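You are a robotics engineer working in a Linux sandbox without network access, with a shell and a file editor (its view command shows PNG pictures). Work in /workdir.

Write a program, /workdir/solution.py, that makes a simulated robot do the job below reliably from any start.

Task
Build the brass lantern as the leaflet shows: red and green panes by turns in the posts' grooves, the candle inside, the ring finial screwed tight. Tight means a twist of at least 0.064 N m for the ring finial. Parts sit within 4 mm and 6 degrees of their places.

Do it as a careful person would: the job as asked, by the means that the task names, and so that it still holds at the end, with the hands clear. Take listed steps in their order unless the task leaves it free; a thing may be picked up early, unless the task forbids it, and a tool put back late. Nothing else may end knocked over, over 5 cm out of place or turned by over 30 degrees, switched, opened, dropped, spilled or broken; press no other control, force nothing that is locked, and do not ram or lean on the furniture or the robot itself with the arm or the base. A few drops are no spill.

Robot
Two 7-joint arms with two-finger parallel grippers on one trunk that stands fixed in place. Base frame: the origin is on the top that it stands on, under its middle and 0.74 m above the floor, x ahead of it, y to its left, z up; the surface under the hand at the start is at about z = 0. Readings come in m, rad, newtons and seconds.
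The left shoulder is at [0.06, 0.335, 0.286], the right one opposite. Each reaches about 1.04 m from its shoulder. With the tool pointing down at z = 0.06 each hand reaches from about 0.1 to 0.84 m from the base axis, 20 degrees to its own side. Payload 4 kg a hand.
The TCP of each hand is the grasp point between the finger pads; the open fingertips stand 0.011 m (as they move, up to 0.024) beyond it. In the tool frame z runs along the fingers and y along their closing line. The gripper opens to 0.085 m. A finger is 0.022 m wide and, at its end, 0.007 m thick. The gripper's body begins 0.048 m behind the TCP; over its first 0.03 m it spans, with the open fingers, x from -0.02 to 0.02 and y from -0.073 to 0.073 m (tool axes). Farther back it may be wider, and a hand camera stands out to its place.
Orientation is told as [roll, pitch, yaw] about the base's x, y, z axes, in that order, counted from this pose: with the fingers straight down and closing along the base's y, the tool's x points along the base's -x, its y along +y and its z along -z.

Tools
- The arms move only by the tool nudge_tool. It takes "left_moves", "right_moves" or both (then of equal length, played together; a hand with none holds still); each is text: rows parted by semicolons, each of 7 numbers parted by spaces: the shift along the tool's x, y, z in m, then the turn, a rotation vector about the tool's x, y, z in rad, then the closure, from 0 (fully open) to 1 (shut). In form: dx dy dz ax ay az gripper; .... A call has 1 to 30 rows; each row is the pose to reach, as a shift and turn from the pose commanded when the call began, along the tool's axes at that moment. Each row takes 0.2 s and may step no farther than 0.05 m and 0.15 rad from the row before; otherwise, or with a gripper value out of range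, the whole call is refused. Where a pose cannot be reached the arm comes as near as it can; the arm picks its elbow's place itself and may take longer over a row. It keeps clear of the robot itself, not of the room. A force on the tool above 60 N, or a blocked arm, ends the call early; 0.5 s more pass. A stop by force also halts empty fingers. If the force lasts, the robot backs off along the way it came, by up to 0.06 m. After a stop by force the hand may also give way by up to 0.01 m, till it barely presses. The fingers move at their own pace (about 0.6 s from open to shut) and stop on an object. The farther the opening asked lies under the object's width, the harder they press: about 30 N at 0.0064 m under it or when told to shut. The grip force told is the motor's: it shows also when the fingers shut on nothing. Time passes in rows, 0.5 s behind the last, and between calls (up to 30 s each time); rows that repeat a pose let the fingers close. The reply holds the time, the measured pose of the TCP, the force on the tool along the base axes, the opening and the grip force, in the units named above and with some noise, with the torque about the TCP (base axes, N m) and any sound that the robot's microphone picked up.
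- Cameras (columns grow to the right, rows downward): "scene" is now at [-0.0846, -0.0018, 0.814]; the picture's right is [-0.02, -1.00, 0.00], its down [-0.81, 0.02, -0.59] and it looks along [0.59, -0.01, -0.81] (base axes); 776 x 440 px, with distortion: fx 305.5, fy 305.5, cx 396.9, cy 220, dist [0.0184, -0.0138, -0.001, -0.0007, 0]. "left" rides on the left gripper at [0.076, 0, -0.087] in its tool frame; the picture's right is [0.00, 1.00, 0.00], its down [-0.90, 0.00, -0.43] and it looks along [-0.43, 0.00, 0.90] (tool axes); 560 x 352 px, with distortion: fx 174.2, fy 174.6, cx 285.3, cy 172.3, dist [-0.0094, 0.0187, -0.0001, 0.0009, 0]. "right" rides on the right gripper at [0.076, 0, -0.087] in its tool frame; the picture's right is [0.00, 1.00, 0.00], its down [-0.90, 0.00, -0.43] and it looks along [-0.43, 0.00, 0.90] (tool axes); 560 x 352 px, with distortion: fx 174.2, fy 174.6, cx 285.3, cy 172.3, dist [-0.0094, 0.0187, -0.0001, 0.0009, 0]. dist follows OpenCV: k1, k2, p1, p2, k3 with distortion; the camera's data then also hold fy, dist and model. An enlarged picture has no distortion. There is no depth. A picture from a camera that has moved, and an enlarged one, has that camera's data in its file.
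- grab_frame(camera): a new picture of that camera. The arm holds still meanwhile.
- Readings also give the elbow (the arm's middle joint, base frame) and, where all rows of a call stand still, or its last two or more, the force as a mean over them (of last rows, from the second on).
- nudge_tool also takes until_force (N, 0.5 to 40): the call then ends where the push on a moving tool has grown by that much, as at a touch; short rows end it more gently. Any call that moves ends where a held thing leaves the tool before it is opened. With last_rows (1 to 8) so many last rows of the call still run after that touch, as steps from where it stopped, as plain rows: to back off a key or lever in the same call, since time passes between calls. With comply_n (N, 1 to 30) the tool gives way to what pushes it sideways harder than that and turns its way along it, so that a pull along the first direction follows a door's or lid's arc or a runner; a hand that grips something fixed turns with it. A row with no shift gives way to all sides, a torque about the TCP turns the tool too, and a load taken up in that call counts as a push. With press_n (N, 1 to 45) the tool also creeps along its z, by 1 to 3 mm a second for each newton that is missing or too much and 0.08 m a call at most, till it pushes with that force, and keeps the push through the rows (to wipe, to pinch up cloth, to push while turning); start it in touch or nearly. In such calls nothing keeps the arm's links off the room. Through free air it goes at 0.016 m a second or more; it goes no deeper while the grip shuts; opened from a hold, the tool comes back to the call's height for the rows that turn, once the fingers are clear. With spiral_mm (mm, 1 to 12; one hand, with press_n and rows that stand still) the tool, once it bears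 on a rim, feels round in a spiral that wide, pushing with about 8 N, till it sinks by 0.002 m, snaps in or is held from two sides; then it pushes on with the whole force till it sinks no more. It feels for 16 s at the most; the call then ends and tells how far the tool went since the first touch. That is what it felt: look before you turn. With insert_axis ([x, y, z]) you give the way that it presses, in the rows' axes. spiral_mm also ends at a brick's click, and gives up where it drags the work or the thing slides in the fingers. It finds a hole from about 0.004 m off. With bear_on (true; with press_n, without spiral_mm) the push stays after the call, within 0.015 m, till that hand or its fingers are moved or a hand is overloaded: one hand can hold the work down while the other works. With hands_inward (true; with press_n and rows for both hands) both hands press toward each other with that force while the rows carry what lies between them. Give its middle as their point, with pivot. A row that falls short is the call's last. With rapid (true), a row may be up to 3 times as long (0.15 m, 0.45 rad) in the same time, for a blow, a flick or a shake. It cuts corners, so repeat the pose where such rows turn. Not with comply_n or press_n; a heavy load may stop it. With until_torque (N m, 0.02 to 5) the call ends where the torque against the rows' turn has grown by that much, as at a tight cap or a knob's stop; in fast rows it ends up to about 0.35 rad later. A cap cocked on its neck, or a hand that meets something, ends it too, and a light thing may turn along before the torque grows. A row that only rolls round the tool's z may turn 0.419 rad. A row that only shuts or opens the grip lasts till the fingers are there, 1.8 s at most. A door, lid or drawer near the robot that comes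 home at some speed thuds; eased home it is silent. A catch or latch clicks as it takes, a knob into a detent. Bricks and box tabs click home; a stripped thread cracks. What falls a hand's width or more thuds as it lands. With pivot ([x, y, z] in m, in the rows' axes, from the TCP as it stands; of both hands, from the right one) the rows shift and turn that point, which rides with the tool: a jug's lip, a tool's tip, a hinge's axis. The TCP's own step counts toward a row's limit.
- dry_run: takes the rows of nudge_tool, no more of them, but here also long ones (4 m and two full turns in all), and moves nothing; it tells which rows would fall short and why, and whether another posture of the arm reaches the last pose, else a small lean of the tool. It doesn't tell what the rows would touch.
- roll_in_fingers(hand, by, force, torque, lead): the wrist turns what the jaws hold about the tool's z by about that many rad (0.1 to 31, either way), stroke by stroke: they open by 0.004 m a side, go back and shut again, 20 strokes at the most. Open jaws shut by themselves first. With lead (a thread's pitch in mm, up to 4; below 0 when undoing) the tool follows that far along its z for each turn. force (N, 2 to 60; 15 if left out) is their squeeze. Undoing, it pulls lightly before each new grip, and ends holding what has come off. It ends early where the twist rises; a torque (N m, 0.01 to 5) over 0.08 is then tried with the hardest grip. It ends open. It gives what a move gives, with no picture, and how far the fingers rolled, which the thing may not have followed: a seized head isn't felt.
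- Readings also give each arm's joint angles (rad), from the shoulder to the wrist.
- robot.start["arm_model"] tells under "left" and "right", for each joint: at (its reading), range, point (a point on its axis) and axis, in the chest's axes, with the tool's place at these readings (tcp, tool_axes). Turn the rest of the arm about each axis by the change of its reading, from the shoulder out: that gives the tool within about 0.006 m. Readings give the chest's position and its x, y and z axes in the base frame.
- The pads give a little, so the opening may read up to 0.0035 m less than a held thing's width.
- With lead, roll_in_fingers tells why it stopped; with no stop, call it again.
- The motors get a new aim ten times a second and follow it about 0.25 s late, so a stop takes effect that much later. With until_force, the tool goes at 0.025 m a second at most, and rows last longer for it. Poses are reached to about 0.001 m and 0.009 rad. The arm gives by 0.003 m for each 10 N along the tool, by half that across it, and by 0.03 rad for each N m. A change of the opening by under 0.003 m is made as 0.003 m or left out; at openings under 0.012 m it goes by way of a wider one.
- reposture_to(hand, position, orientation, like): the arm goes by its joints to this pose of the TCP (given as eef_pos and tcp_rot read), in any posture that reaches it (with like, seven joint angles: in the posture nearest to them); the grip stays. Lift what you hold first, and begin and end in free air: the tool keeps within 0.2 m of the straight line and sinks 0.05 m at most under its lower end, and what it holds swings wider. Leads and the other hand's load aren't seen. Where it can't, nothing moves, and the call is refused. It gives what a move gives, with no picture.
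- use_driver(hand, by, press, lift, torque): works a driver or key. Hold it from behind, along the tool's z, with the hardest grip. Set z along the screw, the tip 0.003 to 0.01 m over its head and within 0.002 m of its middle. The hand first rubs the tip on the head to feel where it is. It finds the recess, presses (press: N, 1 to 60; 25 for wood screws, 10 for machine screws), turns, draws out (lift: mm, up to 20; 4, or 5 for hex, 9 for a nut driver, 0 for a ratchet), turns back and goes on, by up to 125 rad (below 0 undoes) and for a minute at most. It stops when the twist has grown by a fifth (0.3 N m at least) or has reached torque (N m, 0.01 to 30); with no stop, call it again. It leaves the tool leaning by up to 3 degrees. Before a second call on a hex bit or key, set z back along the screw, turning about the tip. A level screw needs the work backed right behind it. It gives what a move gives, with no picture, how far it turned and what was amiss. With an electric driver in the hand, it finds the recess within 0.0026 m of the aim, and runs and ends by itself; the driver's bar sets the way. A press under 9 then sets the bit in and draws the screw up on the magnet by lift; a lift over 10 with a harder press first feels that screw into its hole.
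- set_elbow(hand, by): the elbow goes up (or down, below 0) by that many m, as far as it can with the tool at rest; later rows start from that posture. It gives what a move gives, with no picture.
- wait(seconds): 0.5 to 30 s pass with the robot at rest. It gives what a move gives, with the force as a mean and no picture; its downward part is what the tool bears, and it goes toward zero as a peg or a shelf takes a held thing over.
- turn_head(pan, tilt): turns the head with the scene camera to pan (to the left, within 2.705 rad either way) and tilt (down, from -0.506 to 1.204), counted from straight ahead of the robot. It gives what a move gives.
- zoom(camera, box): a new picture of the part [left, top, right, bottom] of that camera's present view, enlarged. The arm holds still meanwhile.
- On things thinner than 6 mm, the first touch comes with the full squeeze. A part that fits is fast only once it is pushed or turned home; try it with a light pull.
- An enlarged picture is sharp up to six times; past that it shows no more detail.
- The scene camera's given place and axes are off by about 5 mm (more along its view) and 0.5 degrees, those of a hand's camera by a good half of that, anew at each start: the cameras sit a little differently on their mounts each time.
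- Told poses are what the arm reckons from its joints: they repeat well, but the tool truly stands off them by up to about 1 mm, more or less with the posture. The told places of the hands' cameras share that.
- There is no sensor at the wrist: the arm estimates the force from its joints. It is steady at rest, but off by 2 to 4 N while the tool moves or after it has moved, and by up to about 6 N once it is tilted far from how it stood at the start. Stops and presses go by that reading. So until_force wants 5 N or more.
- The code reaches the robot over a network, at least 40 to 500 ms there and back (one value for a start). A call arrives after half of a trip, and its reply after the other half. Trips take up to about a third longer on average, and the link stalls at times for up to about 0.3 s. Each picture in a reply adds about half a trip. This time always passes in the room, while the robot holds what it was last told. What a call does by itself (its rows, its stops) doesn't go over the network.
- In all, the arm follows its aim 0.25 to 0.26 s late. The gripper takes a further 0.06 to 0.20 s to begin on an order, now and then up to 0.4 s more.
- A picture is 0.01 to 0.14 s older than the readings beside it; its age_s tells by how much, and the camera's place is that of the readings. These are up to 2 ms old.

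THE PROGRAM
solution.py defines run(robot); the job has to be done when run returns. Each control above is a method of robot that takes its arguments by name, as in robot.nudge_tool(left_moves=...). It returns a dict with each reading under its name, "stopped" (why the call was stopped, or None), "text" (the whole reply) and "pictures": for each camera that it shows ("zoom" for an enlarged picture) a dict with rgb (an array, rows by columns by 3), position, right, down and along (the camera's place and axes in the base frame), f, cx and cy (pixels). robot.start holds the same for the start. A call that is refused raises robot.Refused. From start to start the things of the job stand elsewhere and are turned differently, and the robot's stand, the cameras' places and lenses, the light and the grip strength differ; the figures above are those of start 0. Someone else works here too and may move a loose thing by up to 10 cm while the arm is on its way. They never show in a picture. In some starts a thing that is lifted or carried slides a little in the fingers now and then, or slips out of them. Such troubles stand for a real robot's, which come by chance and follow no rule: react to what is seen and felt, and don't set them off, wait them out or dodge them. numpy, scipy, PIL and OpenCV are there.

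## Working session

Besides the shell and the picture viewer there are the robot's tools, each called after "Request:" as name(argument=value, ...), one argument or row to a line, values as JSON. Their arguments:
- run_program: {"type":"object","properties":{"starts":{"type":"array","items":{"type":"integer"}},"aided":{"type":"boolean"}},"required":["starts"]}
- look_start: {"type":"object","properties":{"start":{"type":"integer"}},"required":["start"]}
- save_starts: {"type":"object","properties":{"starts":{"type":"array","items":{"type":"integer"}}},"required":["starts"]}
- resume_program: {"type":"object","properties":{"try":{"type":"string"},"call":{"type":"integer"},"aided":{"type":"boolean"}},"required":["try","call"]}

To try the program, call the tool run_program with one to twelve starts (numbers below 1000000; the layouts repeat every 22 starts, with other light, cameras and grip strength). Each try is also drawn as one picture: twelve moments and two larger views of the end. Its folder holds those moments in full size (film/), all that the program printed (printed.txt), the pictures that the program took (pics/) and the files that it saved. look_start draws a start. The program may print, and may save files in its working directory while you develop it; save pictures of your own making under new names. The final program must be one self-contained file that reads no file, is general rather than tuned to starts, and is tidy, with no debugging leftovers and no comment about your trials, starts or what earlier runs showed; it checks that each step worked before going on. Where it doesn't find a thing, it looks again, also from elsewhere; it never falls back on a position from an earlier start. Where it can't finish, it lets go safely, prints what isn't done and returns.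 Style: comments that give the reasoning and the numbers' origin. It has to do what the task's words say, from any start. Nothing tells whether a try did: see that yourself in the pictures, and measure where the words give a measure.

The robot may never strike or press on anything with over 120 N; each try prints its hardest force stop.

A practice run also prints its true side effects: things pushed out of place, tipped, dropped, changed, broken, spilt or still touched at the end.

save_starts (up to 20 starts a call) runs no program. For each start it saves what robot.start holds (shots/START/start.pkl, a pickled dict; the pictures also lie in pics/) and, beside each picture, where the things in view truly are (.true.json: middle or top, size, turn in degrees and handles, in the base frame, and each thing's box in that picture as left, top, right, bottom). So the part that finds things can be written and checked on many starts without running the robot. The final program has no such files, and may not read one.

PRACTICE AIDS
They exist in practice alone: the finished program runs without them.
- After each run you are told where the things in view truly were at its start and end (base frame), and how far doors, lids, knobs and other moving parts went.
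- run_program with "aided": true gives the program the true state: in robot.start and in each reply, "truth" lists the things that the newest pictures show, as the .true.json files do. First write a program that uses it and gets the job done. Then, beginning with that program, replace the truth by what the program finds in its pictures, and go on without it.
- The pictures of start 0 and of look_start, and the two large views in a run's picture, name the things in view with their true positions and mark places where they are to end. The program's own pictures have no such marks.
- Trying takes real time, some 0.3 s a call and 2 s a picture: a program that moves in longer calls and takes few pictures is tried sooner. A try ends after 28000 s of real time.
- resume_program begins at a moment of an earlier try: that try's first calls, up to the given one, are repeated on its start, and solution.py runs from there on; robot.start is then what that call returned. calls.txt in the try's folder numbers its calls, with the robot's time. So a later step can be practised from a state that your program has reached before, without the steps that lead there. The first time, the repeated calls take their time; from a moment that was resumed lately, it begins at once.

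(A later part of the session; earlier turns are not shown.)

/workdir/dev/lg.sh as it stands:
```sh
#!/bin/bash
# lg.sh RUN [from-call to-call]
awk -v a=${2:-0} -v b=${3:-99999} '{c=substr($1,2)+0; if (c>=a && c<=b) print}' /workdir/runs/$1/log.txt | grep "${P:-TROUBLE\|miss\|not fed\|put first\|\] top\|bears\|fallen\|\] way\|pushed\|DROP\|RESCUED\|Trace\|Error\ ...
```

Request:
run_program(
  starts=[0,2,4,8,11,13,16,18,23,25,27,28],
  aided=true,
)

```text
start 0: the program ran to its end; ended at 1924 s after 689 calls; force stops 0; side effects: none; picture: runs/048_start0/film.png
truly, at the start (base frame, m): lantern base middle [0.514, 0.006, 0.013], turned 30.0 degrees; grooved post middle [0.451, -0.26, 0.067], turned 0.0 degrees; grooved post middle [0.451, -0.207, 0.067], turned 0.0 degrees; grooved post middle [0.45, -0.154, 0.067], turned 0.0 degrees; grooved post middle [0.507, -0.26, 0.067], turned 0.0 degrees; grooved post middle [0.507, -0.207, 0.067], turned 0.0 degrees; grooved post middle [0.506, -0.154, 0.067], turned 0.0 degrees; red pane middle [0.61, 0.181, 0.058], turned 85.0 degrees; green pane middle [0.54, 0.187, 0.058], turned 85.0 degrees; red pane middle [0.575, 0.184, 0.058], turned 85.0 degrees; green pane middle [0.471, 0.193, 0.058], turned 85.0 degrees; red pane middle [0.436, 0.196, 0.058], turned 85.0 degrees; green pane middle [0.506, 0.19, 0.058], turned 85.0 degrees; candle cup middle [0.553, -0.425, 0.014], turned 164.0 degrees; lantern candle middle [0.629, -0.242, 0.039], turned 143.0 degrees; lantern crown middle [0.427, 0.352, 0.021], turned -157.0 degrees
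truly, at the end (base frame, m): lantern base middle [0.514, 0.006, 0.013], turned 30.0 degrees; grooved post middle [0.566, 0.036, 0.071], turned 30.0 degrees; grooved post middle [0.51, 0.063, 0.072], turned 90.0 degrees; grooved post middle [0.511, 0.118, 0.008], turned -70.0 degrees; grooved post middle [0.566, -0.023, 0.071], turned -30.0 degrees; grooved post middle [0.462, 0.036, 0.071], turned 150.0 degrees; grooved post middle [0.514, -0.053, 0.071], turned -90.0 degrees; red pane middle [0.601, 0.179, 0.058], turned 84.0 degrees; green pane middle [0.531, 0.188, 0.058], turned 84.0 degrees; red pane middle [0.566, 0.183, 0.058], turned 84.0 degrees; green pane middle [0.461, 0.195, 0.058], turned 84.0 degrees; red pane middle [0.428, 0.199, 0.058], turned 84.0 degrees; green pane middle [0.496, 0.192, 0.058], turned 84.0 degrees; candle cup middle [0.515, 0.006, 0.026], turned -166.0 degrees; lantern candle middle [0.515, 0.006, 0.049], turned 158.0 degrees; lantern crown middle [0.424, 0.355, 0.021], turned -159.0 degrees
Trouble: the candle slipped out of the fingers.
Trouble: the post slipped out of the fingers.
Trouble: the post slipped out of the fingers.
Trouble: the post is not in its seat.
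Trouble: the fingers met something on their way to the post.
Trouble: the fingers met something on their way to the post.
Trouble: the post had to be moved to a freer place.
Trouble: the fingers met something on their way to the post.
Trouble: the fingers met something on their way to the post.
Trouble: the post had to be moved to a freer place.
Trouble: the fingers met something on their way to the post.
Trouble: the fingers met something on their way to the post.
Trouble: the post had to be moved to a freer place.
Trouble: the fingers met something on their way to the post.
Trouble: the fingers met something on their way to the post.
Trouble: the post had to be moved to a freer place.
Trouble: the fingers met something on their way to the post.
Trouble: the left hand met something on its way down.
Trouble: the post had to be moved to a freer place.
Trouble: the left hand met something on its way down.
Trouble: the left hand met something on its way down.
Trouble: the post had to be moved to a freer place.
Trouble: the left hand met something on its way down.
Trouble: the left hand met something on its way down.
Trouble: the post had to be moved to a freer place.
Trouble: the left hand met something on its way down.
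Trouble: the left hand met something on its way down.
Trouble: the post had to be moved to a freer place.
Trouble: the left hand met something on its way down.
Not done. Not in place: 1 x post, 3 x red pane, 3 x green pane, 1 x crown, 1 x roof, 1 x finial.

start 2: the program ran to its end; ended at 1105 s after 426 calls; force stops 0; side effects: none; picture: runs/048_start2/film.png
truly, at the start (base frame, m): lantern base middle [0.567, 0.034, 0.013], turned -18.0 degrees; grooved post middle [0.447, -0.271, 0.067], turned -2.0 degrees; grooved post middle [0.448, -0.218, 0.067], turned -2.0 degrees; grooved post middle [0.45, -0.165, 0.067], turned -2.0 degrees; grooved post middle [0.503, -0.273, 0.067], turned -2.0 degrees; grooved post middle [0.504, -0.22, 0.067], turned -2.0 degrees; grooved post middle [0.506, -0.167, 0.067], turned -2.0 degrees; red pane middle [0.618, 0.233, 0.058], turned 101.0 degrees; green pane middle [0.55, 0.219, 0.058], turned 101.0 degrees; red pane middle [0.584, 0.226, 0.058], turned 101.0 degrees; green pane middle [0.481, 0.205, 0.058], turned 101.0 degrees; red pane middle [0.447, 0.198, 0.058], turned 101.0 degrees; green pane middle [0.515, 0.212, 0.058], turned 101.0 degrees; candle cup middle [0.569, -0.401, 0.022], turned -163.0 degrees; lantern candle middle [0.616, -0.252, 0.039], turned -1.0 degrees; lantern crown middle [0.436, 0.34, 0.022], turned 130.0 degrees
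truly, at the end (base frame, m): lantern base middle [0.567, 0.034, 0.013], turned -18.0 degrees; grooved post middle [0.625, 0.016, 0.071], turned -20.0 degrees; grooved post middle [0.555, 0.092, 0.071], turned 103.0 degrees; grooved post middle [0.612, 0.074, 0.071], turned 42.0 degrees; grooved post middle [0.523, -0.007, 0.071], turned -137.0 degrees; grooved post middle [0.58, -0.025, 0.071], turned -78.0 degrees; grooved post middle [0.511, 0.052, 0.071], turned 162.0 degrees; red pane middle [0.603, -0.006, 0.076], turned 42.0 degrees; green pane middle [0.551, -0.017, 0.076], turned 162.0 degrees; red pane middle [0.515, 0.023, 0.076], turned 101.0 degrees; green pane middle [0.62, 0.046, 0.076], turned 104.0 degrees; red pane middle [0.584, 0.085, 0.076], turned 163.0 degrees; green pane middle [0.532, 0.073, 0.076], turned 42.0 degrees; candle cup middle [0.568, 0.034, 0.026], turned -121.0 degrees; lantern candle middle [0.568, 0.034, 0.049], turned 11.0 degrees; lantern crown middle [0.568, 0.033, 0.134], turned 102.0 degrees
Trouble: the post slipped out of the fingers.
Trouble: the red pane slipped out of the fingers.
Trouble: the finial slipped out of the fingers.
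Trouble: the finial is not where it was seen.
FINIAL ON
Not done. Not in place: 1 x finial.

start 4: the program ran to its end; ended at 1297 s after 482 calls; force stops 0; side effects: none; picture: runs/048_start4/film.png
truly, at the start (base frame, m): lantern base middle [0.502, 0.061, 0.013], turned -71.0 degrees; grooved post middle [0.451, -0.21, 0.067], turned 0.0 degrees; grooved post middle [0.45, -0.157, 0.067], turned 0.0 degrees; grooved post middle [0.45, -0.104, 0.067], turned 0.0 degrees; grooved post middle [0.507, -0.21, 0.067], turned 0.0 degrees; grooved post middle [0.506, -0.157, 0.067], turned 0.0 degrees; grooved post middle [0.506, -0.104, 0.067], turned 0.0 degrees; red pane middle [0.617, 0.24, 0.058], turned 90.0 degrees; green pane middle [0.547, 0.24, 0.058], turned 90.0 degrees; red pane middle [0.582, 0.24, 0.058], turned 90.0 degrees; green pane middle [0.477, 0.24, 0.058], turned 90.0 degrees; red pane middle [0.442, 0.24, 0.058], turned 90.0 degrees; green pane middle [0.512, 0.24, 0.058], turned 90.0 degrees; candle cup middle [0.679, -0.307, 0.014], turned 76.0 degrees; lantern candle middle [0.604, -0.221, 0.039], turned 37.0 degrees; lantern crown middle [0.57, 0.423, 0.022], turned 41.0 degrees
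truly, at the end (base frame, m): lantern base middle [0.502, 0.061, 0.013], turned -71.0 degrees; grooved post middle [0.542, 0.107, 0.071], turned 49.0 degrees; grooved post middle [0.561, 0.05, 0.071], turned -11.0 degrees; grooved post middle [0.483, 0.117, 0.071], turned 110.0 degrees; grooved post middle [0.522, 0.004, 0.071], turned -71.0 degrees; grooved post middle [0.443, 0.072, 0.071], turned 169.0 degrees; grooved post middle [0.463, 0.016, 0.071], turned -130.0 degrees; red pane middle [0.543, 0.027, 0.076], turned 49.0 degrees; green pane middle [0.493, 0.009, 0.076], turned 170.0 degrees; red pane middle [0.451, 0.044, 0.076], turned 108.0 degrees; green pane middle [0.553, 0.079, 0.076], turned 110.0 degrees; red pane middle [0.513, 0.114, 0.076], turned 170.0 degrees; green pane middle [0.463, 0.096, 0.076], turned 49.0 degrees; candle cup middle [0.503, 0.062, 0.026], turned 95.0 degrees; lantern candle middle [0.502, 0.061, 0.049], turned 102.0 degrees; lantern crown middle [0.502, 0.06, 0.134], turned 49.0 degrees
Trouble: the candle slipped out of the fingers.
Trouble: the red pane slipped out of the fingers.
Trouble: the green pane slipped out of the fingers.
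Trouble: the crown slipped out of the fingers.
Trouble: the crown slipped out of the fingers.
Trouble: the crown is not where it was seen.
Trouble: the finial slipped out of the fingers.
FINIAL ON
Not done. Not in place: 1 x finial.

start 8: the program ran to its end; ended at 1275 s after 716 calls; force stops 0; side effects: lantern dome on the floor; lantern finial on the floor; picture: runs/048_start8/film.png
truly, at the start (base frame, m): lantern base middle [0.572, 0.063, 0.013], turned 117.0 degrees; grooved post middle [0.451, -0.21, 0.067], turned 0.0 degrees; grooved post middle [0.45, -0.157, 0.067], turned 0.0 degrees; grooved post middle [0.45, -0.104, 0.067], turned 0.0 degrees; grooved post middle [0.507, -0.21, 0.067], turned 0.0 degrees; grooved post middle [0.506, -0.157, 0.067], turned 0.0 degrees; grooved post middle [0.506, -0.104, 0.067], turned 0.0 degrees; red pane middle [0.62, 0.244, 0.058], turned 89.0 degrees; green pane middle [0.55, 0.245, 0.058], turned 89.0 degrees; red pane middle [0.585, 0.244, 0.058], turned 89.0 degrees; green pane middle [0.48, 0.246, 0.058], turned 89.0 degrees; red pane middle [0.445, 0.246, 0.058], turned 89.0 degrees; green pane middle [0.515, 0.245, 0.058], turned 89.0 degrees; candle cup middle [0.687, -0.357, 0.014], turned 28.0 degrees; lantern candle middle [0.595, -0.23, 0.039], turned 90.0 degrees; lantern crown middle [0.585, 0.426, 0.022], turned 151.0 degrees
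truly, at the end (base frame, m): lantern base middle [0.572, 0.063, 0.013], turned 117.0 degrees; grooved post middle [0.539, 0.013, 0.071], turned -122.0 degrees; grooved post middle [0.632, 0.059, 0.071], turned -3.0 degrees; grooved post middle [0.605, 0.113, 0.071], turned 57.0 degrees; grooved post middle [0.545, 0.116, 0.071], turned 117.0 degrees; grooved post middle [0.512, 0.066, 0.071], turned 176.0 degrees; grooved post middle [0.599, 0.009, 0.071], turned -64.0 degrees; red pane middle [0.617, 0.034, 0.076], turned 57.0 degrees; green pane middle [0.569, 0.01, 0.076], turned 177.0 degrees; red pane middle [0.524, 0.039, 0.076], turned -65.0 degrees; green pane middle [0.62, 0.087, 0.076], turned 117.0 degrees; red pane middle [0.576, 0.116, 0.076], turned 177.0 degrees; green pane middle [0.528, 0.092, 0.076], turned 55.0 degrees; candle cup middle [0.573, 0.063, 0.026], turned 55.0 degrees; lantern candle middle [0.573, 0.063, 0.049], turned 87.0 degrees; lantern crown middle [0.572, 0.062, 0.134], turned 177.0 degrees
Trouble: the finial slipped out of the fingers.
Trouble: the finial is not where it was seen.
Trouble: the finial is not where it was seen.
Trouble: the finial is not where it was seen.
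Trouble: the post slipped out of the fingers.
Trouble: the post slipped out of the fingers.
Trouble: the post slipped out of the fingers.
Trouble: the roof slipped out of the fingers.
Trouble: no roof is to be seen.
Trouble: no roof is to be seen.
Trouble: no roof is to be seen.
Trouble: no roof is to be seen.
Trouble: no roof is to be seen.
Trouble: no roof is to be seen.
Trouble: no roof is to be seen.
Trouble: no roof is to be seen.
Trouble: no roof is to be seen.
Trouble: no roof is to be seen.
Trouble: no roof is to be seen.
Not done. Not in place: 1 x roof, 1 x finial.

start 11: the program ran to its end; ended at 1120 s after 504 calls; force stops 0; side effects: none; picture: runs/048_start11/film.png
truly, at the start (base frame, m): lantern base middle [0.478, 0.017, 0.013], turned 124.0 degrees; grooved post middle [0.401, -0.26, 0.067], turned 0.0 degrees; grooved post middle [0.401, -0.207, 0.067], turned 0.0 degrees; grooved post middle [0.4, -0.154, 0.067], turned 0.0 degrees; grooved post middle [0.457, -0.26, 0.067], turned 0.0 degrees; grooved post middle [0.457, -0.207, 0.067], turned 0.0 degrees; grooved post middle [0.456, -0.154, 0.067], turned 0.0 degrees; red pane middle [0.569, 0.209, 0.058], turned 88.0 degrees; green pane middle [0.499, 0.211, 0.058], turned 88.0 degrees; red pane middle [0.534, 0.21, 0.058], turned 88.0 degrees; green pane middle [0.429, 0.214, 0.058], turned 88.0 degrees; red pane middle [0.394, 0.215, 0.058], turned 88.0 degrees; green pane middle [0.464, 0.213, 0.058], turned 88.0 degrees; candle cup middle [0.427, -0.426, 0.014], turned -40.0 degrees; lantern candle middle [0.518, -0.265, 0.039], turned 148.0 degrees; lantern crown middle [0.529, 0.399, 0.022], turned -53.0 degrees
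truly, at the end (base frame, m): lantern base middle [0.478, 0.017, 0.013], turned 124.0 degrees; grooved post middle [0.504, 0.071, 0.071], turned 65.0 degrees; grooved post middle [0.435, 0.209, 0.03], turned -81.0 degrees; grooved post middle [0.452, -0.037, 0.071], turned -117.0 degrees; grooved post middle [0.538, 0.021, 0.071], turned 3.0 degrees; grooved post middle [0.444, 0.067, 0.071], turned 125.0 degrees; grooved post middle [0.512, -0.033, 0.071], turned -56.0 degrees; red pane middle [0.482, -0.037, 0.076], turned 4.0 degrees; green pane middle [0.434, -0.012, 0.076], turned 124.0 degrees; red pane middle [0.431, 0.04, 0.076], turned 67.0 degrees; green pane middle [0.475, 0.07, 0.076], turned -178.0 degrees; red pane middle [0.522, 0.047, 0.076], turned 126.0 degrees; green pane middle [0.526, -0.006, 0.076], turned 66.0 degrees; lantern candle middle [0.478, 0.015, 0.049], turned 152.0 degrees; lantern crown middle [0.479, 0.016, 0.134], turned -56.0 degrees; lantern dome middle [0.479, 0.016, 0.175], turned -56.0 degrees
Trouble: the post slipped out of the fingers.
Trouble: the green pane slipped out of the fingers.
Trouble: the green pane does not go into its seat.
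Trouble: the green pane does not go into its seat.
Trouble: the crown slipped out of the fingers.
Trouble: the roof slipped out of the fingers.
Trouble: the finial slipped out of the fingers.
FINIAL ON
Not done. Not in place: 1 x finial.

start 13: the program ran to its end; ended at 1041 s after 417 calls; force stops 0; side effects: none; picture: runs/048_start13/film.png
truly, at the start (base frame, m): lantern base middle [0.566, 0.012, 0.013], turned 147.0 degrees; grooved post middle [0.449, -0.274, 0.067], turned 0.0 degrees; grooved post middle [0.449, -0.221, 0.067], turned 0.0 degrees; grooved post middle [0.449, -0.168, 0.067], turned 0.0 degrees; grooved post middle [0.505, -0.274, 0.067], turned 0.0 degrees; grooved post middle [0.505, -0.221, 0.067], turned 0.0 degrees; grooved post middle [0.505, -0.168, 0.067], turned 0.0 degrees; red pane middle [0.62, 0.226, 0.058], turned 87.0 degrees; green pane middle [0.55, 0.229, 0.058], turned 87.0 degrees; red pane middle [0.585, 0.227, 0.058], turned 87.0 degrees; green pane middle [0.48, 0.233, 0.058], turned 87.0 degrees; red pane middle [0.445, 0.235, 0.058], turned 87.0 degrees; green pane middle [0.515, 0.231, 0.058], turned 87.0 degrees; candle cup middle [0.549, -0.389, 0.022], turned -139.0 degrees; lantern candle middle [0.564, -0.289, 0.039], turned -31.0 degrees; lantern crown middle [0.495, 0.359, 0.022], turned -21.0 degrees
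truly, at the end (base frame, m): lantern base middle [0.566, 0.012, 0.013], turned 147.0 degrees; grooved post middle [0.62, 0.039, 0.071], turned 25.0 degrees; grooved post middle [0.569, 0.071, 0.072], turned 87.0 degrees; grooved post middle [0.615, -0.021, 0.072], turned -33.0 degrees; grooved post middle [0.516, 0.045, 0.071], turned 147.0 degrees; grooved post middle [0.562, -0.048, 0.072], turned -93.0 degrees; grooved post middle [0.512, -0.015, 0.071], turned -153.0 degrees; red pane middle [0.589, -0.036, 0.076], turned -152.0 degrees; green pane middle [0.537, -0.033, 0.076], turned 147.0 degrees; red pane middle [0.512, 0.015, 0.076], turned 86.0 degrees; green pane middle [0.619, 0.009, 0.076], turned 85.0 degrees; red pane middle [0.596, 0.056, 0.076], turned 147.0 degrees; green pane middle [0.542, 0.059, 0.076], turned 26.0 degrees; lantern candle middle [0.566, 0.012, 0.049], turned -4.0 degrees; lantern crown middle [0.567, 0.011, 0.134], turned -34.0 degrees; lantern dome middle [0.568, 0.01, 0.175], turned -34.0 degrees
Trouble: the red pane slipped out of the fingers.
Trouble: the finial slipped out of the fingers.
Trouble: the fingers met something on their way to the finial.
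Trouble: the fingers met something on their way to the finial.
FINIAL ON
Not done. Not in place: 1 x finial.

start 16: the program ran to its end; ended at 2463 s after 825 calls; force stops 0; side effects: none; picture: runs/048_start16/film.png
truly, at the start (base frame, m): lantern base middle [0.457, -0.03, 0.013], turned -87.0 degrees; grooved post middle [0.45, -0.31, 0.067], turned 0.0 degrees; grooved post middle [0.45, -0.257, 0.067], turned 0.0 degrees; grooved post middle [0.45, -0.204, 0.067], turned 0.0 degrees; grooved post middle [0.506, -0.31, 0.067], turned 0.0 degrees; grooved post middle [0.506, -0.257, 0.067], turned 0.0 degrees; grooved post middle [0.506, -0.204, 0.067], turned 0.0 degrees; red pane middle [0.608, 0.151, 0.058], turned 85.0 degrees; green pane middle [0.539, 0.158, 0.058], turned 85.0 degrees; red pane middle [0.573, 0.155, 0.058], turned 85.0 degrees; green pane middle [0.469, 0.164, 0.058], turned 85.0 degrees; red pane middle [0.434, 0.167, 0.058], turned 85.0 degrees; green pane middle [0.504, 0.161, 0.058], turned 85.0 degrees; candle cup middle [0.57, -0.478, 0.014], turned 168.0 degrees; lantern candle middle [0.632, -0.34, 0.039], turned -30.0 degrees; lantern crown middle [0.555, 0.319, 0.022], turned 76.0 degrees
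truly, at the end (base frame, m): lantern base middle [0.457, -0.03, 0.013], turned -87.0 degrees; grooved post middle [0.507, 0.003, 0.071], turned 33.0 degrees; grooved post middle [0.46, -0.09, 0.071], turned -88.0 degrees; grooved post middle [0.453, 0.029, 0.071], turned 94.0 degrees; grooved post middle [0.51, -0.058, 0.071], turned -26.0 degrees; grooved post middle [0.403, -0.004, 0.071], turned 152.0 degrees; grooved post middle [0.406, -0.063, 0.071], turned -146.0 degrees; red pane middle [0.485, -0.076, 0.076], turned 32.0 degrees; green pane middle [0.428, 0.014, 0.076], turned 33.0 degrees; red pane middle [0.554, 0.01, 0.002], turned -178.0 degrees; green pane middle [0.51, -0.028, 0.076], turned 93.0 degrees; red pane middle [0.48, 0.018, 0.076], turned -26.0 degrees; green pane middle [0.433, -0.078, 0.076], turned -27.0 degrees; candle cup middle [0.457, -0.03, 0.026], turned 39.0 degrees; lantern candle middle [0.457, -0.03, 0.049], turned 2.0 degrees; lantern crown middle [0.555, 0.318, 0.022], turned 76.0 degrees
Trouble: the finial slipped out of the fingers.
Trouble: the cup slipped out of the fingers.
Trouble: the post slipped out of the fingers.
Trouble: the post slipped out of the fingers.
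Trouble: the red pane slipped out of the fingers.
Trouble: the red pane slipped out of the fingers.
Trouble: the fingers met something on their way to the red pane.
Trouble: the fingers met something on their way to the red pane.
Trouble: the red pane had to be moved to a freer place.
Trouble: the green pane slipped out of the fingers.
Trouble: the fingers met something on their way to the red pane.
Trouble: the fingers met something on their way to the red pane.
Trouble: the red pane had to be moved to a freer place.
Trouble: the fingers met something on their way to the red pane.
Trouble: the fingers met something on their way to the red pane.
Trouble: the red pane had to be moved to a freer place.
Trouble: the fingers met something on their way to the red pane.
Trouble: the green pane slipped out of the fingers.
Trouble: the fingers met something on their way to the red pane.
Trouble: the red pane had to be moved to a freer place.
Trouble: the fingers met something on their way to the red pane.
Trouble: the fingers met something on their way to the red pane.
Trouble: the red pane had to be moved to a freer place.
Trouble: the fingers met something on their way to the red pane.
Trouble: the fingers met something on their way to the red pane.
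Trouble: the red pane had to be moved to a freer place.
Trouble: the fingers met something on their way to the red pane.
Trouble: the fingers met something on their way to the red pane.
Trouble: the red pane had to be moved to a freer place.
Trouble: the fingers met something on their way to the red pane.
Not done. Not in place: 1 x red pane, 1 x crown, 1 x roof, 1 x finial.

start 18: the program ran to its end; ended at 1069 s after 480 calls; force stops 0; side effects: none; picture: runs/048_start18/film.png
truly, at the start (base frame, m): lantern base middle [0.558, 0.011, 0.013], turned -68.0 degrees; grooved post middle [0.451, -0.26, 0.067], turned 0.0 degrees; grooved post middle [0.451, -0.207, 0.067], turned 0.0 degrees; grooved post middle [0.45, -0.154, 0.067], turned 0.0 degrees; grooved post middle [0.507, -0.26, 0.067], turned 0.0 degrees; grooved post middle [0.507, -0.207, 0.067], turned 0.0 degrees; grooved post middle [0.506, -0.154, 0.067], turned 0.0 degrees; red pane middle [0.612, 0.186, 0.058], turned 87.0 degrees; green pane middle [0.542, 0.189, 0.058], turned 87.0 degrees; red pane middle [0.577, 0.188, 0.058], turned 87.0 degrees; green pane middle [0.472, 0.192, 0.058], turned 87.0 degrees; red pane middle [0.437, 0.194, 0.058], turned 87.0 degrees; green pane middle [0.507, 0.191, 0.058], turned 87.0 degrees; candle cup middle [0.68, -0.378, 0.014], turned -150.0 degrees; lantern candle middle [0.678, -0.29, 0.011], turned 90.0 degrees; lantern crown middle [0.593, 0.373, 0.021], turned 16.0 degrees
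truly, at the end (base frame, m): lantern base middle [0.558, 0.011, 0.013], turned -68.0 degrees; grooved post middle [0.595, 0.058, 0.071], turned 52.0 degrees; grooved post middle [0.617, 0.003, 0.071], turned -8.0 degrees; grooved post middle [0.536, 0.066, 0.071], turned 112.0 degrees; grooved post middle [0.58, -0.045, 0.071], turned -68.0 degrees; grooved post middle [0.521, -0.037, 0.071], turned -129.0 degrees; grooved post middle [0.499, 0.019, 0.072], turned 172.0 degrees; red pane middle [0.509, -0.01, 0.076], turned 111.0 degrees; green pane middle [0.55, -0.042, 0.076], turned 172.0 degrees; red pane middle [0.6, -0.022, 0.076], turned 52.0 degrees; green pane middle [0.607, 0.031, 0.076], turned 112.0 degrees; red pane middle [0.566, 0.064, 0.076], turned 173.0 degrees; green pane middle [0.516, 0.044, 0.076], turned 51.0 degrees; candle cup middle [0.559, 0.011, 0.026], turned -128.0 degrees; lantern candle middle [0.559, 0.012, 0.049], turned -79.0 degrees; lantern crown middle [0.558, 0.01, 0.134], turned -7.0 degrees
Trouble: the post slipped out of the fingers.
Trouble: the post had to be moved to a freer place.
Trouble: the post slipped out of the fingers.
Trouble: the fingers met something on their way to the post.
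Trouble: the crown slipped out of the fingers.
Trouble: the finial slipped out of the fingers.
FINIAL ON
Not done. Not in place: 1 x finial.

start 23: the program ran to its end; ended at 606 s after 310 calls; force stops 0; side effects: lantern cup on the floor; picture: runs/048_start23/film.png
truly, at the start (base frame, m): lantern base middle [0.544, -0.048, 0.013], turned -153.0 degrees; grooved post middle [0.45, -0.31, 0.067], turned 0.0 degrees; grooved post middle [0.45, -0.257, 0.067], turned 0.0 degrees; grooved post middle [0.45, -0.204, 0.067], turned 0.0 degrees; grooved post middle [0.506, -0.31, 0.067], turned 0.0 degrees; grooved post middle [0.506, -0.257, 0.067], turned 0.0 degrees; grooved post middle [0.506, -0.204, 0.067], turned 0.0 degrees; red pane middle [0.604, 0.123, 0.058], turned 76.0 degrees; green pane middle [0.536, 0.14, 0.058], turned 76.0 degrees; red pane middle [0.57, 0.132, 0.058], turned 76.0 degrees; green pane middle [0.468, 0.157, 0.058], turned 76.0 degrees; red pane middle [0.434, 0.165, 0.058], turned 76.0 degrees; green pane middle [0.502, 0.148, 0.058], turned 76.0 degrees; candle cup middle [0.678, -0.427, 0.014], turned 152.0 degrees; lantern candle middle [0.611, -0.289, 0.039], turned 56.0 degrees; lantern crown middle [0.588, 0.345, 0.022], turned 177.0 degrees
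truly, at the end (base frame, m): lantern base middle [0.544, -0.048, 0.013], turned -153.0 degrees; grooved post middle [0.45, -0.31, 0.067], turned 0.0 degrees; grooved post middle [0.45, -0.257, 0.067], turned 0.0 degrees; grooved post middle [0.45, -0.204, 0.067], turned 0.0 degrees; grooved post middle [0.506, -0.31, 0.067], turned 0.0 degrees; grooved post middle [0.506, -0.257, 0.067], turned 0.0 degrees; grooved post middle [0.506, -0.204, 0.067], turned 0.0 degrees; red pane middle [0.604, 0.123, 0.058], turned 76.0 degrees; green pane middle [0.536, 0.14, 0.058], turned 76.0 degrees; red pane middle [0.57, 0.132, 0.058], turned 76.0 degrees; green pane middle [0.468, 0.157, 0.058], turned 76.0 degrees; red pane middle [0.434, 0.165, 0.058], turned 76.0 degrees; green pane middle [0.502, 0.148, 0.058], turned 76.0 degrees; candle cup middle [0.479, -0.051, -0.725], turned 27.0 degrees; lantern candle middle [0.611, -0.289, 0.039], turned 56.0 degrees; lantern crown middle [0.588, 0.345, 0.022], turned 177.0 degrees
Trouble: the finial is not where it was seen.
Trouble: the cup slipped out of the fingers.
Trouble: the cup is not where it was seen.
Trouble: the cup is not where it was seen.
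Trouble: the cup is not where it was seen.
Trouble: the cup is not where it was seen.
Trouble: the cup is not where it was seen.
Trouble: the cup is not where it was seen.
Trouble: the cup is not where it was seen.
Trouble: no cup is to be seen.
Trouble: the cup is not where it was seen.
Trouble: the cup is not where it was seen.
Trouble: no cup is to be seen.
Not done. Not in place: 1 x cup, 1 x candle, 6 x post, 3 x red pane, 3 x green pane, 1 x crown, 1 x roof, 1 x finial.

start 25: the program ran to its end; ended at 382 s after 245 calls; force stops 0; side effects: lantern cup on the floor; picture: runs/048_start25/film.png
truly, at the start (base frame, m): lantern base middle [0.453, -0.001, 0.013], turned 2.0 degrees; grooved post middle [0.451, -0.26, 0.067], turned 0.0 degrees; grooved post middle [0.451, -0.207, 0.067], turned 0.0 degrees; grooved post middle [0.45, -0.154, 0.067], turned 0.0 degrees; grooved post middle [0.507, -0.26, 0.067], turned 0.0 degrees; grooved post middle [0.507, -0.207, 0.067], turned 0.0 degrees; grooved post middle [0.506, -0.154, 0.067], turned 0.0 degrees; red pane middle [0.62, 0.201, 0.058], turned 91.0 degrees; green pane middle [0.55, 0.201, 0.058], turned 91.0 degrees; red pane middle [0.585, 0.201, 0.058], turned 91.0 degrees; green pane middle [0.48, 0.2, 0.058], turned 91.0 degrees; red pane middle [0.445, 0.2, 0.058], turned 91.0 degrees; green pane middle [0.515, 0.2, 0.058], turned 91.0 degrees; candle cup middle [0.677, -0.401, 0.014], turned -135.0 degrees; lantern candle middle [0.626, -0.302, 0.039], turned -27.0 degrees; lantern crown middle [0.591, 0.383, 0.021], turned 43.0 degrees
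truly, at the end (base frame, m): lantern base middle [0.453, -0.001, 0.013], turned 2.0 degrees; grooved post middle [0.451, -0.26, 0.067], turned 0.0 degrees; grooved post middle [0.451, -0.207, 0.067], turned 0.0 degrees; grooved post middle [0.451, -0.154, 0.067], turned 0.0 degrees; grooved post middle [0.507, -0.26, 0.067], turned 0.0 degrees; grooved post middle [0.507, -0.207, 0.067], turned 0.0 degrees; grooved post middle [0.507, -0.154, 0.067], turned 0.0 degrees; red pane middle [0.62, 0.201, 0.058], turned 91.0 degrees; green pane middle [0.55, 0.201, 0.058], turned 91.0 degrees; red pane middle [0.585, 0.201, 0.058], turned 91.0 degrees; green pane middle [0.48, 0.2, 0.058], turned 91.0 degrees; red pane middle [0.445, 0.2, 0.058], turned 91.0 degrees; green pane middle [0.515, 0.2, 0.058], turned 91.0 degrees; candle cup middle [2.288, -0.224, -0.726], turned -115.0 degrees; lantern candle middle [0.626, -0.302, 0.039], turned -27.0 degrees; lantern crown middle [0.591, 0.383, 0.021], turned 43.0 degrees
Trouble: the cup slipped out of the fingers.
Trouble: the cup is not where it was seen.
Trouble: the cup is not where it was seen.
Trouble: the cup is not where it was seen.
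Trouble: the cup is not where it was seen.
Trouble: the cup is not where it was seen.
Trouble: the cup is not where it was seen.
Trouble: the cup is not where it was seen.
Trouble: no cup is to be seen.
Trouble: no cup is to be seen.
Trouble: the cup is not where it was seen.
Trouble: no cup is to be seen.
Not done. Not in place: 1 x cup, 1 x candle, 6 x post, 3 x red pane, 3 x green pane, 1 x crown, 1 x roof, 1 x finial.

start 27: the program ran to its end; ended at 624 s after 293 calls; force stops 0; side effects: lantern cup on the floor; picture: runs/048_start27/film.png
truly, at the start (base frame, m): lantern base middle [0.525, -0.027, 0.013], turned 30.0 degrees; grooved post middle [0.451, -0.31, 0.067], turned 0.0 degrees; grooved post middle [0.451, -0.257, 0.067], turned 0.0 degrees; grooved post middle [0.451, -0.204, 0.067], turned 0.0 degrees; grooved post middle [0.507, -0.31, 0.067], turned 0.0 degrees; grooved post middle [0.507, -0.257, 0.067], turned 0.0 degrees; grooved post middle [0.507, -0.204, 0.067], turned 0.0 degrees; red pane middle [0.613, 0.136, 0.058], turned 86.0 degrees; green pane middle [0.543, 0.141, 0.058], turned 86.0 degrees; red pane middle [0.578, 0.139, 0.058], turned 86.0 degrees; green pane middle [0.473, 0.145, 0.058], turned 86.0 degrees; red pane middle [0.438, 0.147, 0.058], turned 86.0 degrees; green pane middle [0.508, 0.143, 0.058], turned 86.0 degrees; candle cup middle [0.651, -0.378, 0.019], turned -81.0 degrees; lantern candle middle [0.68, -0.299, 0.01], turned 90.0 degrees; lantern crown middle [0.45, 0.325, 0.02], turned -172.0 degrees
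truly, at the end (base frame, m): lantern base middle [0.525, -0.027, 0.013], turned 30.0 degrees; grooved post middle [0.451, -0.31, 0.067], turned 0.0 degrees; grooved post middle [0.451, -0.257, 0.067], turned 0.0 degrees; grooved post middle [0.45, -0.204, 0.067], turned 0.0 degrees; grooved post middle [0.507, -0.31, 0.067], turned 0.0 degrees; grooved post middle [0.507, -0.257, 0.067], turned 0.0 degrees; grooved post middle [0.506, -0.204, 0.067], turned 0.0 degrees; red pane middle [0.613, 0.136, 0.058], turned 86.0 degrees; green pane middle [0.543, 0.141, 0.058], turned 86.0 degrees; red pane middle [0.578, 0.139, 0.058], turned 86.0 degrees; green pane middle [0.473, 0.145, 0.058], turned 86.0 degrees; red pane middle [0.438, 0.147, 0.058], turned 86.0 degrees; green pane middle [0.508, 0.143, 0.058], turned 86.0 degrees; candle cup middle [0.637, -0.348, -0.726], turned -91.0 degrees; lantern candle middle [0.68, -0.299, 0.01], turned 90.0 degrees; lantern crown middle [0.45, 0.325, 0.02], turned -172.0 degrees
Trouble: the finial slipped out of the fingers.
Trouble: the cup slipped out of the fingers.
Trouble: the cup is not where it was seen.
Trouble: the cup is not where it was seen.
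Trouble: the cup is not where it was seen.
Trouble: the cup is not where it was seen.
Trouble: the cup is not where it was seen.
Trouble: the cup is not where it was seen.
Trouble: the cup is not where it was seen.
Trouble: the cup is not where it was seen.
Trouble: the cup is not where it was seen.
Trouble: the cup is not where it was seen.
Trouble: the cup is not where it was seen.
Not done. Not in place: 1 x cup, 1 x candle, 6 x post, 3 x red pane, 3 x green pane, 1 x crown, 1 x roof, 1 x finial.

start 28: the program ran to its end; ended at 1139 s after 444 calls; force stops 0; side effects: none; picture: runs/048_start28/film.png
truly, at the start (base frame, m): lantern base middle [0.576, 0.072, 0.013], turned -168.0 degrees; grooved post middle [0.451, -0.21, 0.067], turned 0.0 degrees; grooved post middle [0.45, -0.157, 0.067], turned 0.0 degrees; grooved post middle [0.45, -0.104, 0.067], turned 0.0 degrees; grooved post middle [0.507, -0.21, 0.067], turned 0.0 degrees; grooved post middle [0.506, -0.157, 0.067], turned 0.0 degrees; grooved post middle [0.506, -0.104, 0.067], turned 0.0 degrees; red pane middle [0.613, 0.236, 0.058], turned 88.0 degrees; green pane middle [0.543, 0.239, 0.058], turned 88.0 degrees; red pane middle [0.578, 0.238, 0.058], turned 88.0 degrees; green pane middle [0.473, 0.241, 0.058], turned 88.0 degrees; red pane middle [0.438, 0.242, 0.058], turned 88.0 degrees; green pane middle [0.508, 0.24, 0.058], turned 88.0 degrees; candle cup middle [0.633, -0.28, 0.022], turned -152.0 degrees; lantern candle middle [0.572, -0.202, 0.039], turned -143.0 degrees; lantern crown middle [0.627, 0.391, 0.022], turned -140.0 degrees
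truly, at the end (base frame, m): lantern base middle [0.576, 0.072, 0.013], turned -168.0 degrees; grooved post middle [0.517, 0.059, 0.071], turned -167.0 degrees; grooved post middle [0.594, 0.129, 0.071], turned 72.0 degrees; grooved post middle [0.635, 0.085, 0.072], turned 12.0 degrees; grooved post middle [0.616, 0.028, 0.072], turned -48.0 degrees; grooved post middle [0.536, 0.116, 0.071], turned 132.0 degrees; grooved post middle [0.557, 0.015, 0.071], turned -107.0 degrees; red pane middle [0.586, 0.02, 0.076], turned -166.0 degrees; green pane middle [0.537, 0.036, 0.076], turned 132.0 degrees; red pane middle [0.525, 0.088, 0.076], turned 72.0 degrees; green pane middle [0.627, 0.057, 0.076], turned 70.0 degrees; red pane middle [0.616, 0.107, 0.076], turned 132.0 degrees; green pane middle [0.565, 0.124, 0.076], turned -168.0 degrees; candle cup middle [0.577, 0.072, 0.026], turned -139.0 degrees; lantern candle middle [0.577, 0.073, 0.049], turned -131.0 degrees; lantern crown middle [0.577, 0.072, 0.134], turned -108.0 degrees
Trouble: the post slipped out of the fingers.
Trouble: the post slipped out of the fingers.
Trouble: the red pane slipped out of the fingers.
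Trouble: the crown slipped out of the fingers.
Trouble: the finial slipped out of the fingers.
FINIAL ON
Not done. Not in place: 1 x finial.
```

```bash
cd /workdir; P='TROUBLE\|DROP\|RESCUED\|STATE\|fallen\|\] way\|pushed\|not in\|miss\|see post\|gripped\|\] put' W=130 dev/lg.sh 048_start11 215 400 | cut -c1-125 | head -110
```

```text
[216 418] see post 0.53 top [ 1.   0.6 -0.1] [ 0.  0. -0.]
[216 418] see post 0.55 top [ 0.5 -0.2 -0. ] [0.5 0.3 0.7]
[220 436] put red pane [-0.4 -0.5  0.4]
[223 438] STATE green pane
[228 444] gripped 0.0032 [462.5 213.4 112.6] y-92.3 t179.1
[230 447] see post 0.42 top [-0.5  1.  -0.3] [-0.5 -0.2  3.2]
[230 447] see post 0.54 top [ 0.8  0.3 -0.2] [ 0.1  0.6 -3.8]
[234 465] put green pane [-0.4 -0.5 -0.1]
[237 468] STATE red pane
[248 509] gripped 0.0032 [568.5 210.5 109.4] y87.4 t178.6
[250 513] see post 0.53 top [-1.   0.7 -0.1] [ 0.2  0.1 -0.5]
[250 513] see post 0.39 top [-0.6 -0.4 -0.4] [ 0.7  0.3 -2.1]
[254 530] put red pane [-0.  -0.5  1.5]
[257 532] STATE green pane
[262 540] gripped 0.0032 [497.2 211.1 115.3] y-92.5 t179.6
[262 540] DROP green pane 3 from [497.7 210.6  10.3] y87.5 t0.4
[264 543] TROUBLE the green pane slipped out of the fingers
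[266 546] see post 0.6 top [ 0.1 -0.7 -0.5] [ 0.  -0.3  1.3]
[266 546] see post 0.56 top [-0.3 -1.   0.3] [ 0.6 -0.3  1.4]
[266 546] see post 0.63 top [-0.9 -0.4 -0.1] [-0.2  0.1 -0.3]
[266 546] see post 0.55 top [ 0.5 -1.  -0.2] [0.2 0.1 0.5]
[266 546] see post 0.55 top [-0.3 -0.5 -0.2] [-0.9 -0.1 -0.8]
[266 546] see post 0.57 top [ 0.1 -0.8 -0.3] [ 0.4 -0.3  2.4]
[272 558] STATE green pane
[278 582] fallen green pane 0.68 mid [494.7 151.3  29.7] [-0.06 -0.99 -0.12] [ 0.01  0.12 -0.99]
[278 582] way 1.47 0.0032 [495.3 162.7  60.3] y86.4 t173.1 held [35.  0. 29.] y116.6 t90.0 end [480.7 -53.1 255. ] y131.8 t90
[282 589] gripped 0.0035 [495.1 162.5  60.8] y86.5 t172.9
[290 604] gripped 0.0035 [472.4 -73.9 338.6] y68.7 t176.8
[294 613] RESCUED green pane attempt 1
[296 615] see post 0.71 top [ 0.9  0.5 -0.1] [-0.  -0.1 -1.1]
[296 615] see post 0.66 top [ 0.7  0.4 -0.2] [-0.2 -0.1 -0.7]
[299 623] miss 0.0 [ -1.4   0.7 111.6] 11.5
[301 626] miss 0.0008 [ -2.5   1.9 111.8] 12.3
[303 628] miss -0.0008 [ -2.1   1.3 111.4] 11.8
[303 628] not in [ -0.2   2.6 111.4]
[305 629] see post 0.65 top [-0.1  0.4 -0.1] [ 0.3  0.2 -0.1]
[305 629] see post 0.66 top [ 0.1  0.3 -0.3] [-0.1  0.  -0.1]
[308 638] miss 0.0 [ -2.4   0.1 108.5] 11.8
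[310 642] miss 0.0016 [  1.9   1.8 107.3] 8.9
[313 654] put green pane [0.8 0.6 9.8]
[313 654] not in [0.4 0.7 9.8]
[315 655] see post 0.24 top [-0.9  2.1 -0. ] [0.5 0.8 2.2]
[315 655] see post 0.22 top [ 0.2 -0.3 -0.1] [-0.1  0.1 -0.6]
[316 661] not in [-7.4  9.8 91.2]
[318 662] see post 0.25 top [ 0.2  4.7 -0.2] [1.6 0.3 0.1]
[318 662] see post 0.18 top [ 0.1 -0.6 -0.1] [-0.   0.3 -1.1]
[319 668] not in [-6.6  9.7 91. ]
[321 669] see post 0.25 top [ 0.5  2.  -0.2] [0.5 0.3 4.4]
[321 669] see post 0.2 top [ 0.7 -0.2 -0.1] [-0.1  0.2 -1.6]
[322 675] not in [-6.8  9.1 91.7]
[322 675] TROUBLE the green pane does not go into its seat
[332 711] see post 0.68 top [ 0.   0.6 -0.4] [-0.3  0.7  1.3]
[332 711] see post 0.69 top [0.3 1.3 0.2] [-0.4  0.1  1.1]
[332 711] see post 0.68 top [ 1.   1.1 -0.1] [0.5 0.1 0.9]
[332 711] see post 0.67 top [ 1.5  0.6 -0.1] [-0.5 -0.1 -1.3]
[332 711] see post 0.14 top [ 2.7  0.8 -0.1] [ 0.5 -0.   0.8]
[332 711] see post 0.67 top [-0.3 -0.6 -0. ] [0.3 0.1 2.2]
[339 728] STATE green pane
[345 768] fallen green pane 0.78 mid [448.  260.6  19.5] [ 0.76 -0.64  0.14] [ 0.65  0.74 -0.18]
[345 768] way 2.02 0.05 [459.5 254.5  36.7] y-40.2 t167.1 held [35.   0.  15.5] y-90.0 t90.0 end [475.7 -65.6 255. ] y131.8 t
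[349 778] gripped 0.0505 [459.4 254.   39.1] y-40.6 t166.8
[358 799] gripped 0.0035 [470.1 -83.6 322.1] y157.9 t178.8
[362 808] RESCUED green pane attempt 2
[364 809] see post 0.3 top [-0.1  0.8 -0.1] [ 0.3 -0.4 -0.1]
[364 809] see post 0.66 top [-0.1 -0.4 -0.2] [-0.3 -0.2 -1.3]
[365 815] not in [-5.5 10.6 91.9]
[367 816] see post 0.3 top [-0.   1.1  0.1] [ 0.7 -0.3 -0.8]
[367 816] see post 0.66 top [ 0.6  0.4 -0.2] [-0.1  0.  -0.6]
[368 823] not in [-6.3 10.3 92.2]
[370 824] see post 0.29 top [0.4 0.9 0. ] [ 0.2 -0.1 -0.2]
[370 824] see post 0.66 top [ 0.3 -0.4 -0.2] [-0.2  0.1  0.3]
[371 830] not in [-6.8  9.1 91.7]
[373 830] see post 0.29 top [-1.2  4.8 -0.3] [ 1.9  0.5 -1.1]
[373 830] see post 0.65 top [-0.2  0.  -0.2] [ 0.   0.  -0.2]
[374 836] not in [-6.6  9.7 91.5]
[376 837] see post 0.28 top [ 0.3  0.9 -0.1] [ 0.1 -0.2 -0.1]
[376 837] see post 0.68 top [ 0.1 -0.1 -0.2] [-0.1 -0.  -0.3]
[377 844] not in [-6.3 10.3 90.9]
[377 844] TROUBLE the green pane does not go into its seat
[386 867] see post 0.65 top [-0.2  0.6 -0.4] [-0.1  0.2 -0.1]
[386 867] see post 0.71 top [-0.1  0.4  0.1] [-0.1  0.1  0.2]
[386 867] see post 0.69 top [-0.4  0.6 -0.1] [-0.1  0.3  0.2]
[386 867] see post 0.67 top [-0.   0.2 -0.2] [-0.1 -0.1 -0.4]
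[386 867] see post 0.15 top [ 0.4  5.7 -0.1] [ 0.9  0.6 -0.6]
[386 867] see post 0.66 top [-1.   0.4 -0. ] [ 0.6 -0.2  1.9]
[393 884] STATE green pane
[398 903] gripped 0.0032 [498.3 209.2 114. ] y87.2 t179.7
[398 903] RESCUED green pane attempt 3
[400 908] see post 0.23 top [0.2 2.1 0.1] [ 0.7 -0.2  0.7]
[400 908] see post 0.51 top [ 0.8  0.5 -0.1] [ 0.2  0.1 -1.1]
```

```bash
cd /workdir; for r in runs/048_*; do echo "$r: $(grep 'end real' $r/log.txt)"; done; grep -h -A14 "off-centre" runs/048_*/log.txt | grep "off-centre\|pushed\|TROUBLE" | cut -c1-80 | head -30; P='TROUBLE\|fallen\|\] way\|drag' W=160 dev/lg.sh 048_start16 330 520 | head -30
```

```text
runs/048_start0: [689 1924] end real 3980 cpu 552
runs/048_start11: [504 1120] end real 2944 cpu 242
runs/048_start13: [417 1041] end real 2492 cpu 203
runs/048_start16: [825 2463] end real 5820 cpu 1548
runs/048_start18: [480 1068] end real 2633 cpu 225
runs/048_start2: [426 1105] end real 2802 cpu 231
runs/048_start23: [310 605] end real 1423 cpu 89
runs/048_start25: [245 382] end real 821 cpu 72
runs/048_start27: [293 624] end real 1441 cpu 96
runs/048_start28: [444 1138] end real 2695 cpu 243
runs/048_start4: [482 1297] end real 3160 cpu 359
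runs/048_start8: [716 1275] end real 2875 cpu 187
[178 374] RESCUED off-centre forced
[378 861] RESCUED off-centre forced
[212 504] RESCUED off-centre forced
[211 455] RESCUED off-centre forced
[303 656] RESCUED off-centre forced
[331 679] TROUBLE the red pane slipped out of the fingers
[345 736] fallen red pane 0.69 mid [552.6   8.1   2.1] [-0.04  1.    0.  ] [-1.   -0.04 -0.  ]
[345 736] way 8.12 0.05 [552.4  13.8  15.5] y-88.1 t150.2 held [41.6  0.  39.5] y90.0 t120.0 end [474.9 -67.5 262.8] y68.4 t120.0 True
[349 752] TROUBLE the fingers met something on their way to the red pane
[362 803] fallen red pane 0.75 mid [552.4   8.2   1.6] [ 0.03 -1.   -0.01] [1.   0.03 0.01]
[362 803] way 8.79 0.05 [552.1  13.9  15. ] y-88.2 t150.3 held [41.6  0.  39.5] y-90.0 t120.0 end [474.9 -67.5 262.8] y68.4 t120.0 True
[366 816] TROUBLE the fingers met something on their way to the red pane
[379 867] fallen red pane 0.77 mid [552.5   8.3   1.4] [ 0.04 -1.   -0.01] [1.   0.04 0.  ]
[379 867] drag [30.  0.  0.] [552.5   8.3  25.4] y-0.0 t180.0
[383 883] TROUBLE the red pane had to be moved to a freer place
[411 966] TROUBLE the green pane slipped out of the fingers
[439 1050] fallen red pane 0.69 mid [552.5   8.3   1.7] [-0.03  1.    0.01] [-1.   -0.03 -0.  ]
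[439 1050] way 8.28 0.05 [552.3  13.9  15.1] y-88.1 t150.3 held [41.6  0.  39.5] y90.0 t120.0 end [474.9 -67.5 262.8] y68.4 t120.0 True
[443 1066] TROUBLE the fingers met something on their way to the red pane
[456 1117] fallen red pane 0.75 mid [552.5   8.3   1.4] [-0.04  1.    0.  ] [-1.   -0.04 -0.  ]
[456 1117] way 8.76 0.05 [552.2  14.   14.9] y-88.1 t150.3 held [41.6  0.  39.5] y90.0 t120.0 end [474.9 -67.5 262.8] y68.4 t120.0 True
[460 1130] TROUBLE the fingers met something on their way to the red pane
[473 1182] fallen red pane 0.77 mid [552.5   8.3   1.3] [ 0.04 -1.   -0.  ] [1.   0.04 0.  ]
[473 1182] drag [30.  0.  0.] [552.5   8.3  25.3] y-0.0 t180.0
[477 1199] TROUBLE the red pane had to be moved to a freer place
[490 1251] fallen red pane 0.73 mid [552.3   8.2   1.8] [ 0.04 -1.   -0.01] [1.   0.04 0.  ]
[490 1251] way 8.38 0.05 [552.1  13.8  15.3] y-88.1 t150.4 held [41.6  0.  39.5] y-90.0 t120.0 end [474.9 -67.5 262.8] y68.4 t120.0 True
[494 1267] TROUBLE the fingers met something on their way to the red pane
[507 1318] fallen red pane 0.75 mid [552.6   8.3   1.5] [-0.03  1.    0.01] [-1.   -0.03  0.  ]
[507 1318] way 8.63 0.05 [552.4  13.9  15. ] y-88.0 t150.4 held [41.6  0.  39.5] y90.0 t120.0 end [474.9 -67.5 262.8] y68.4 t120.0 True
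[511 1331] TROUBLE the fingers met something on their way to the red pane
```

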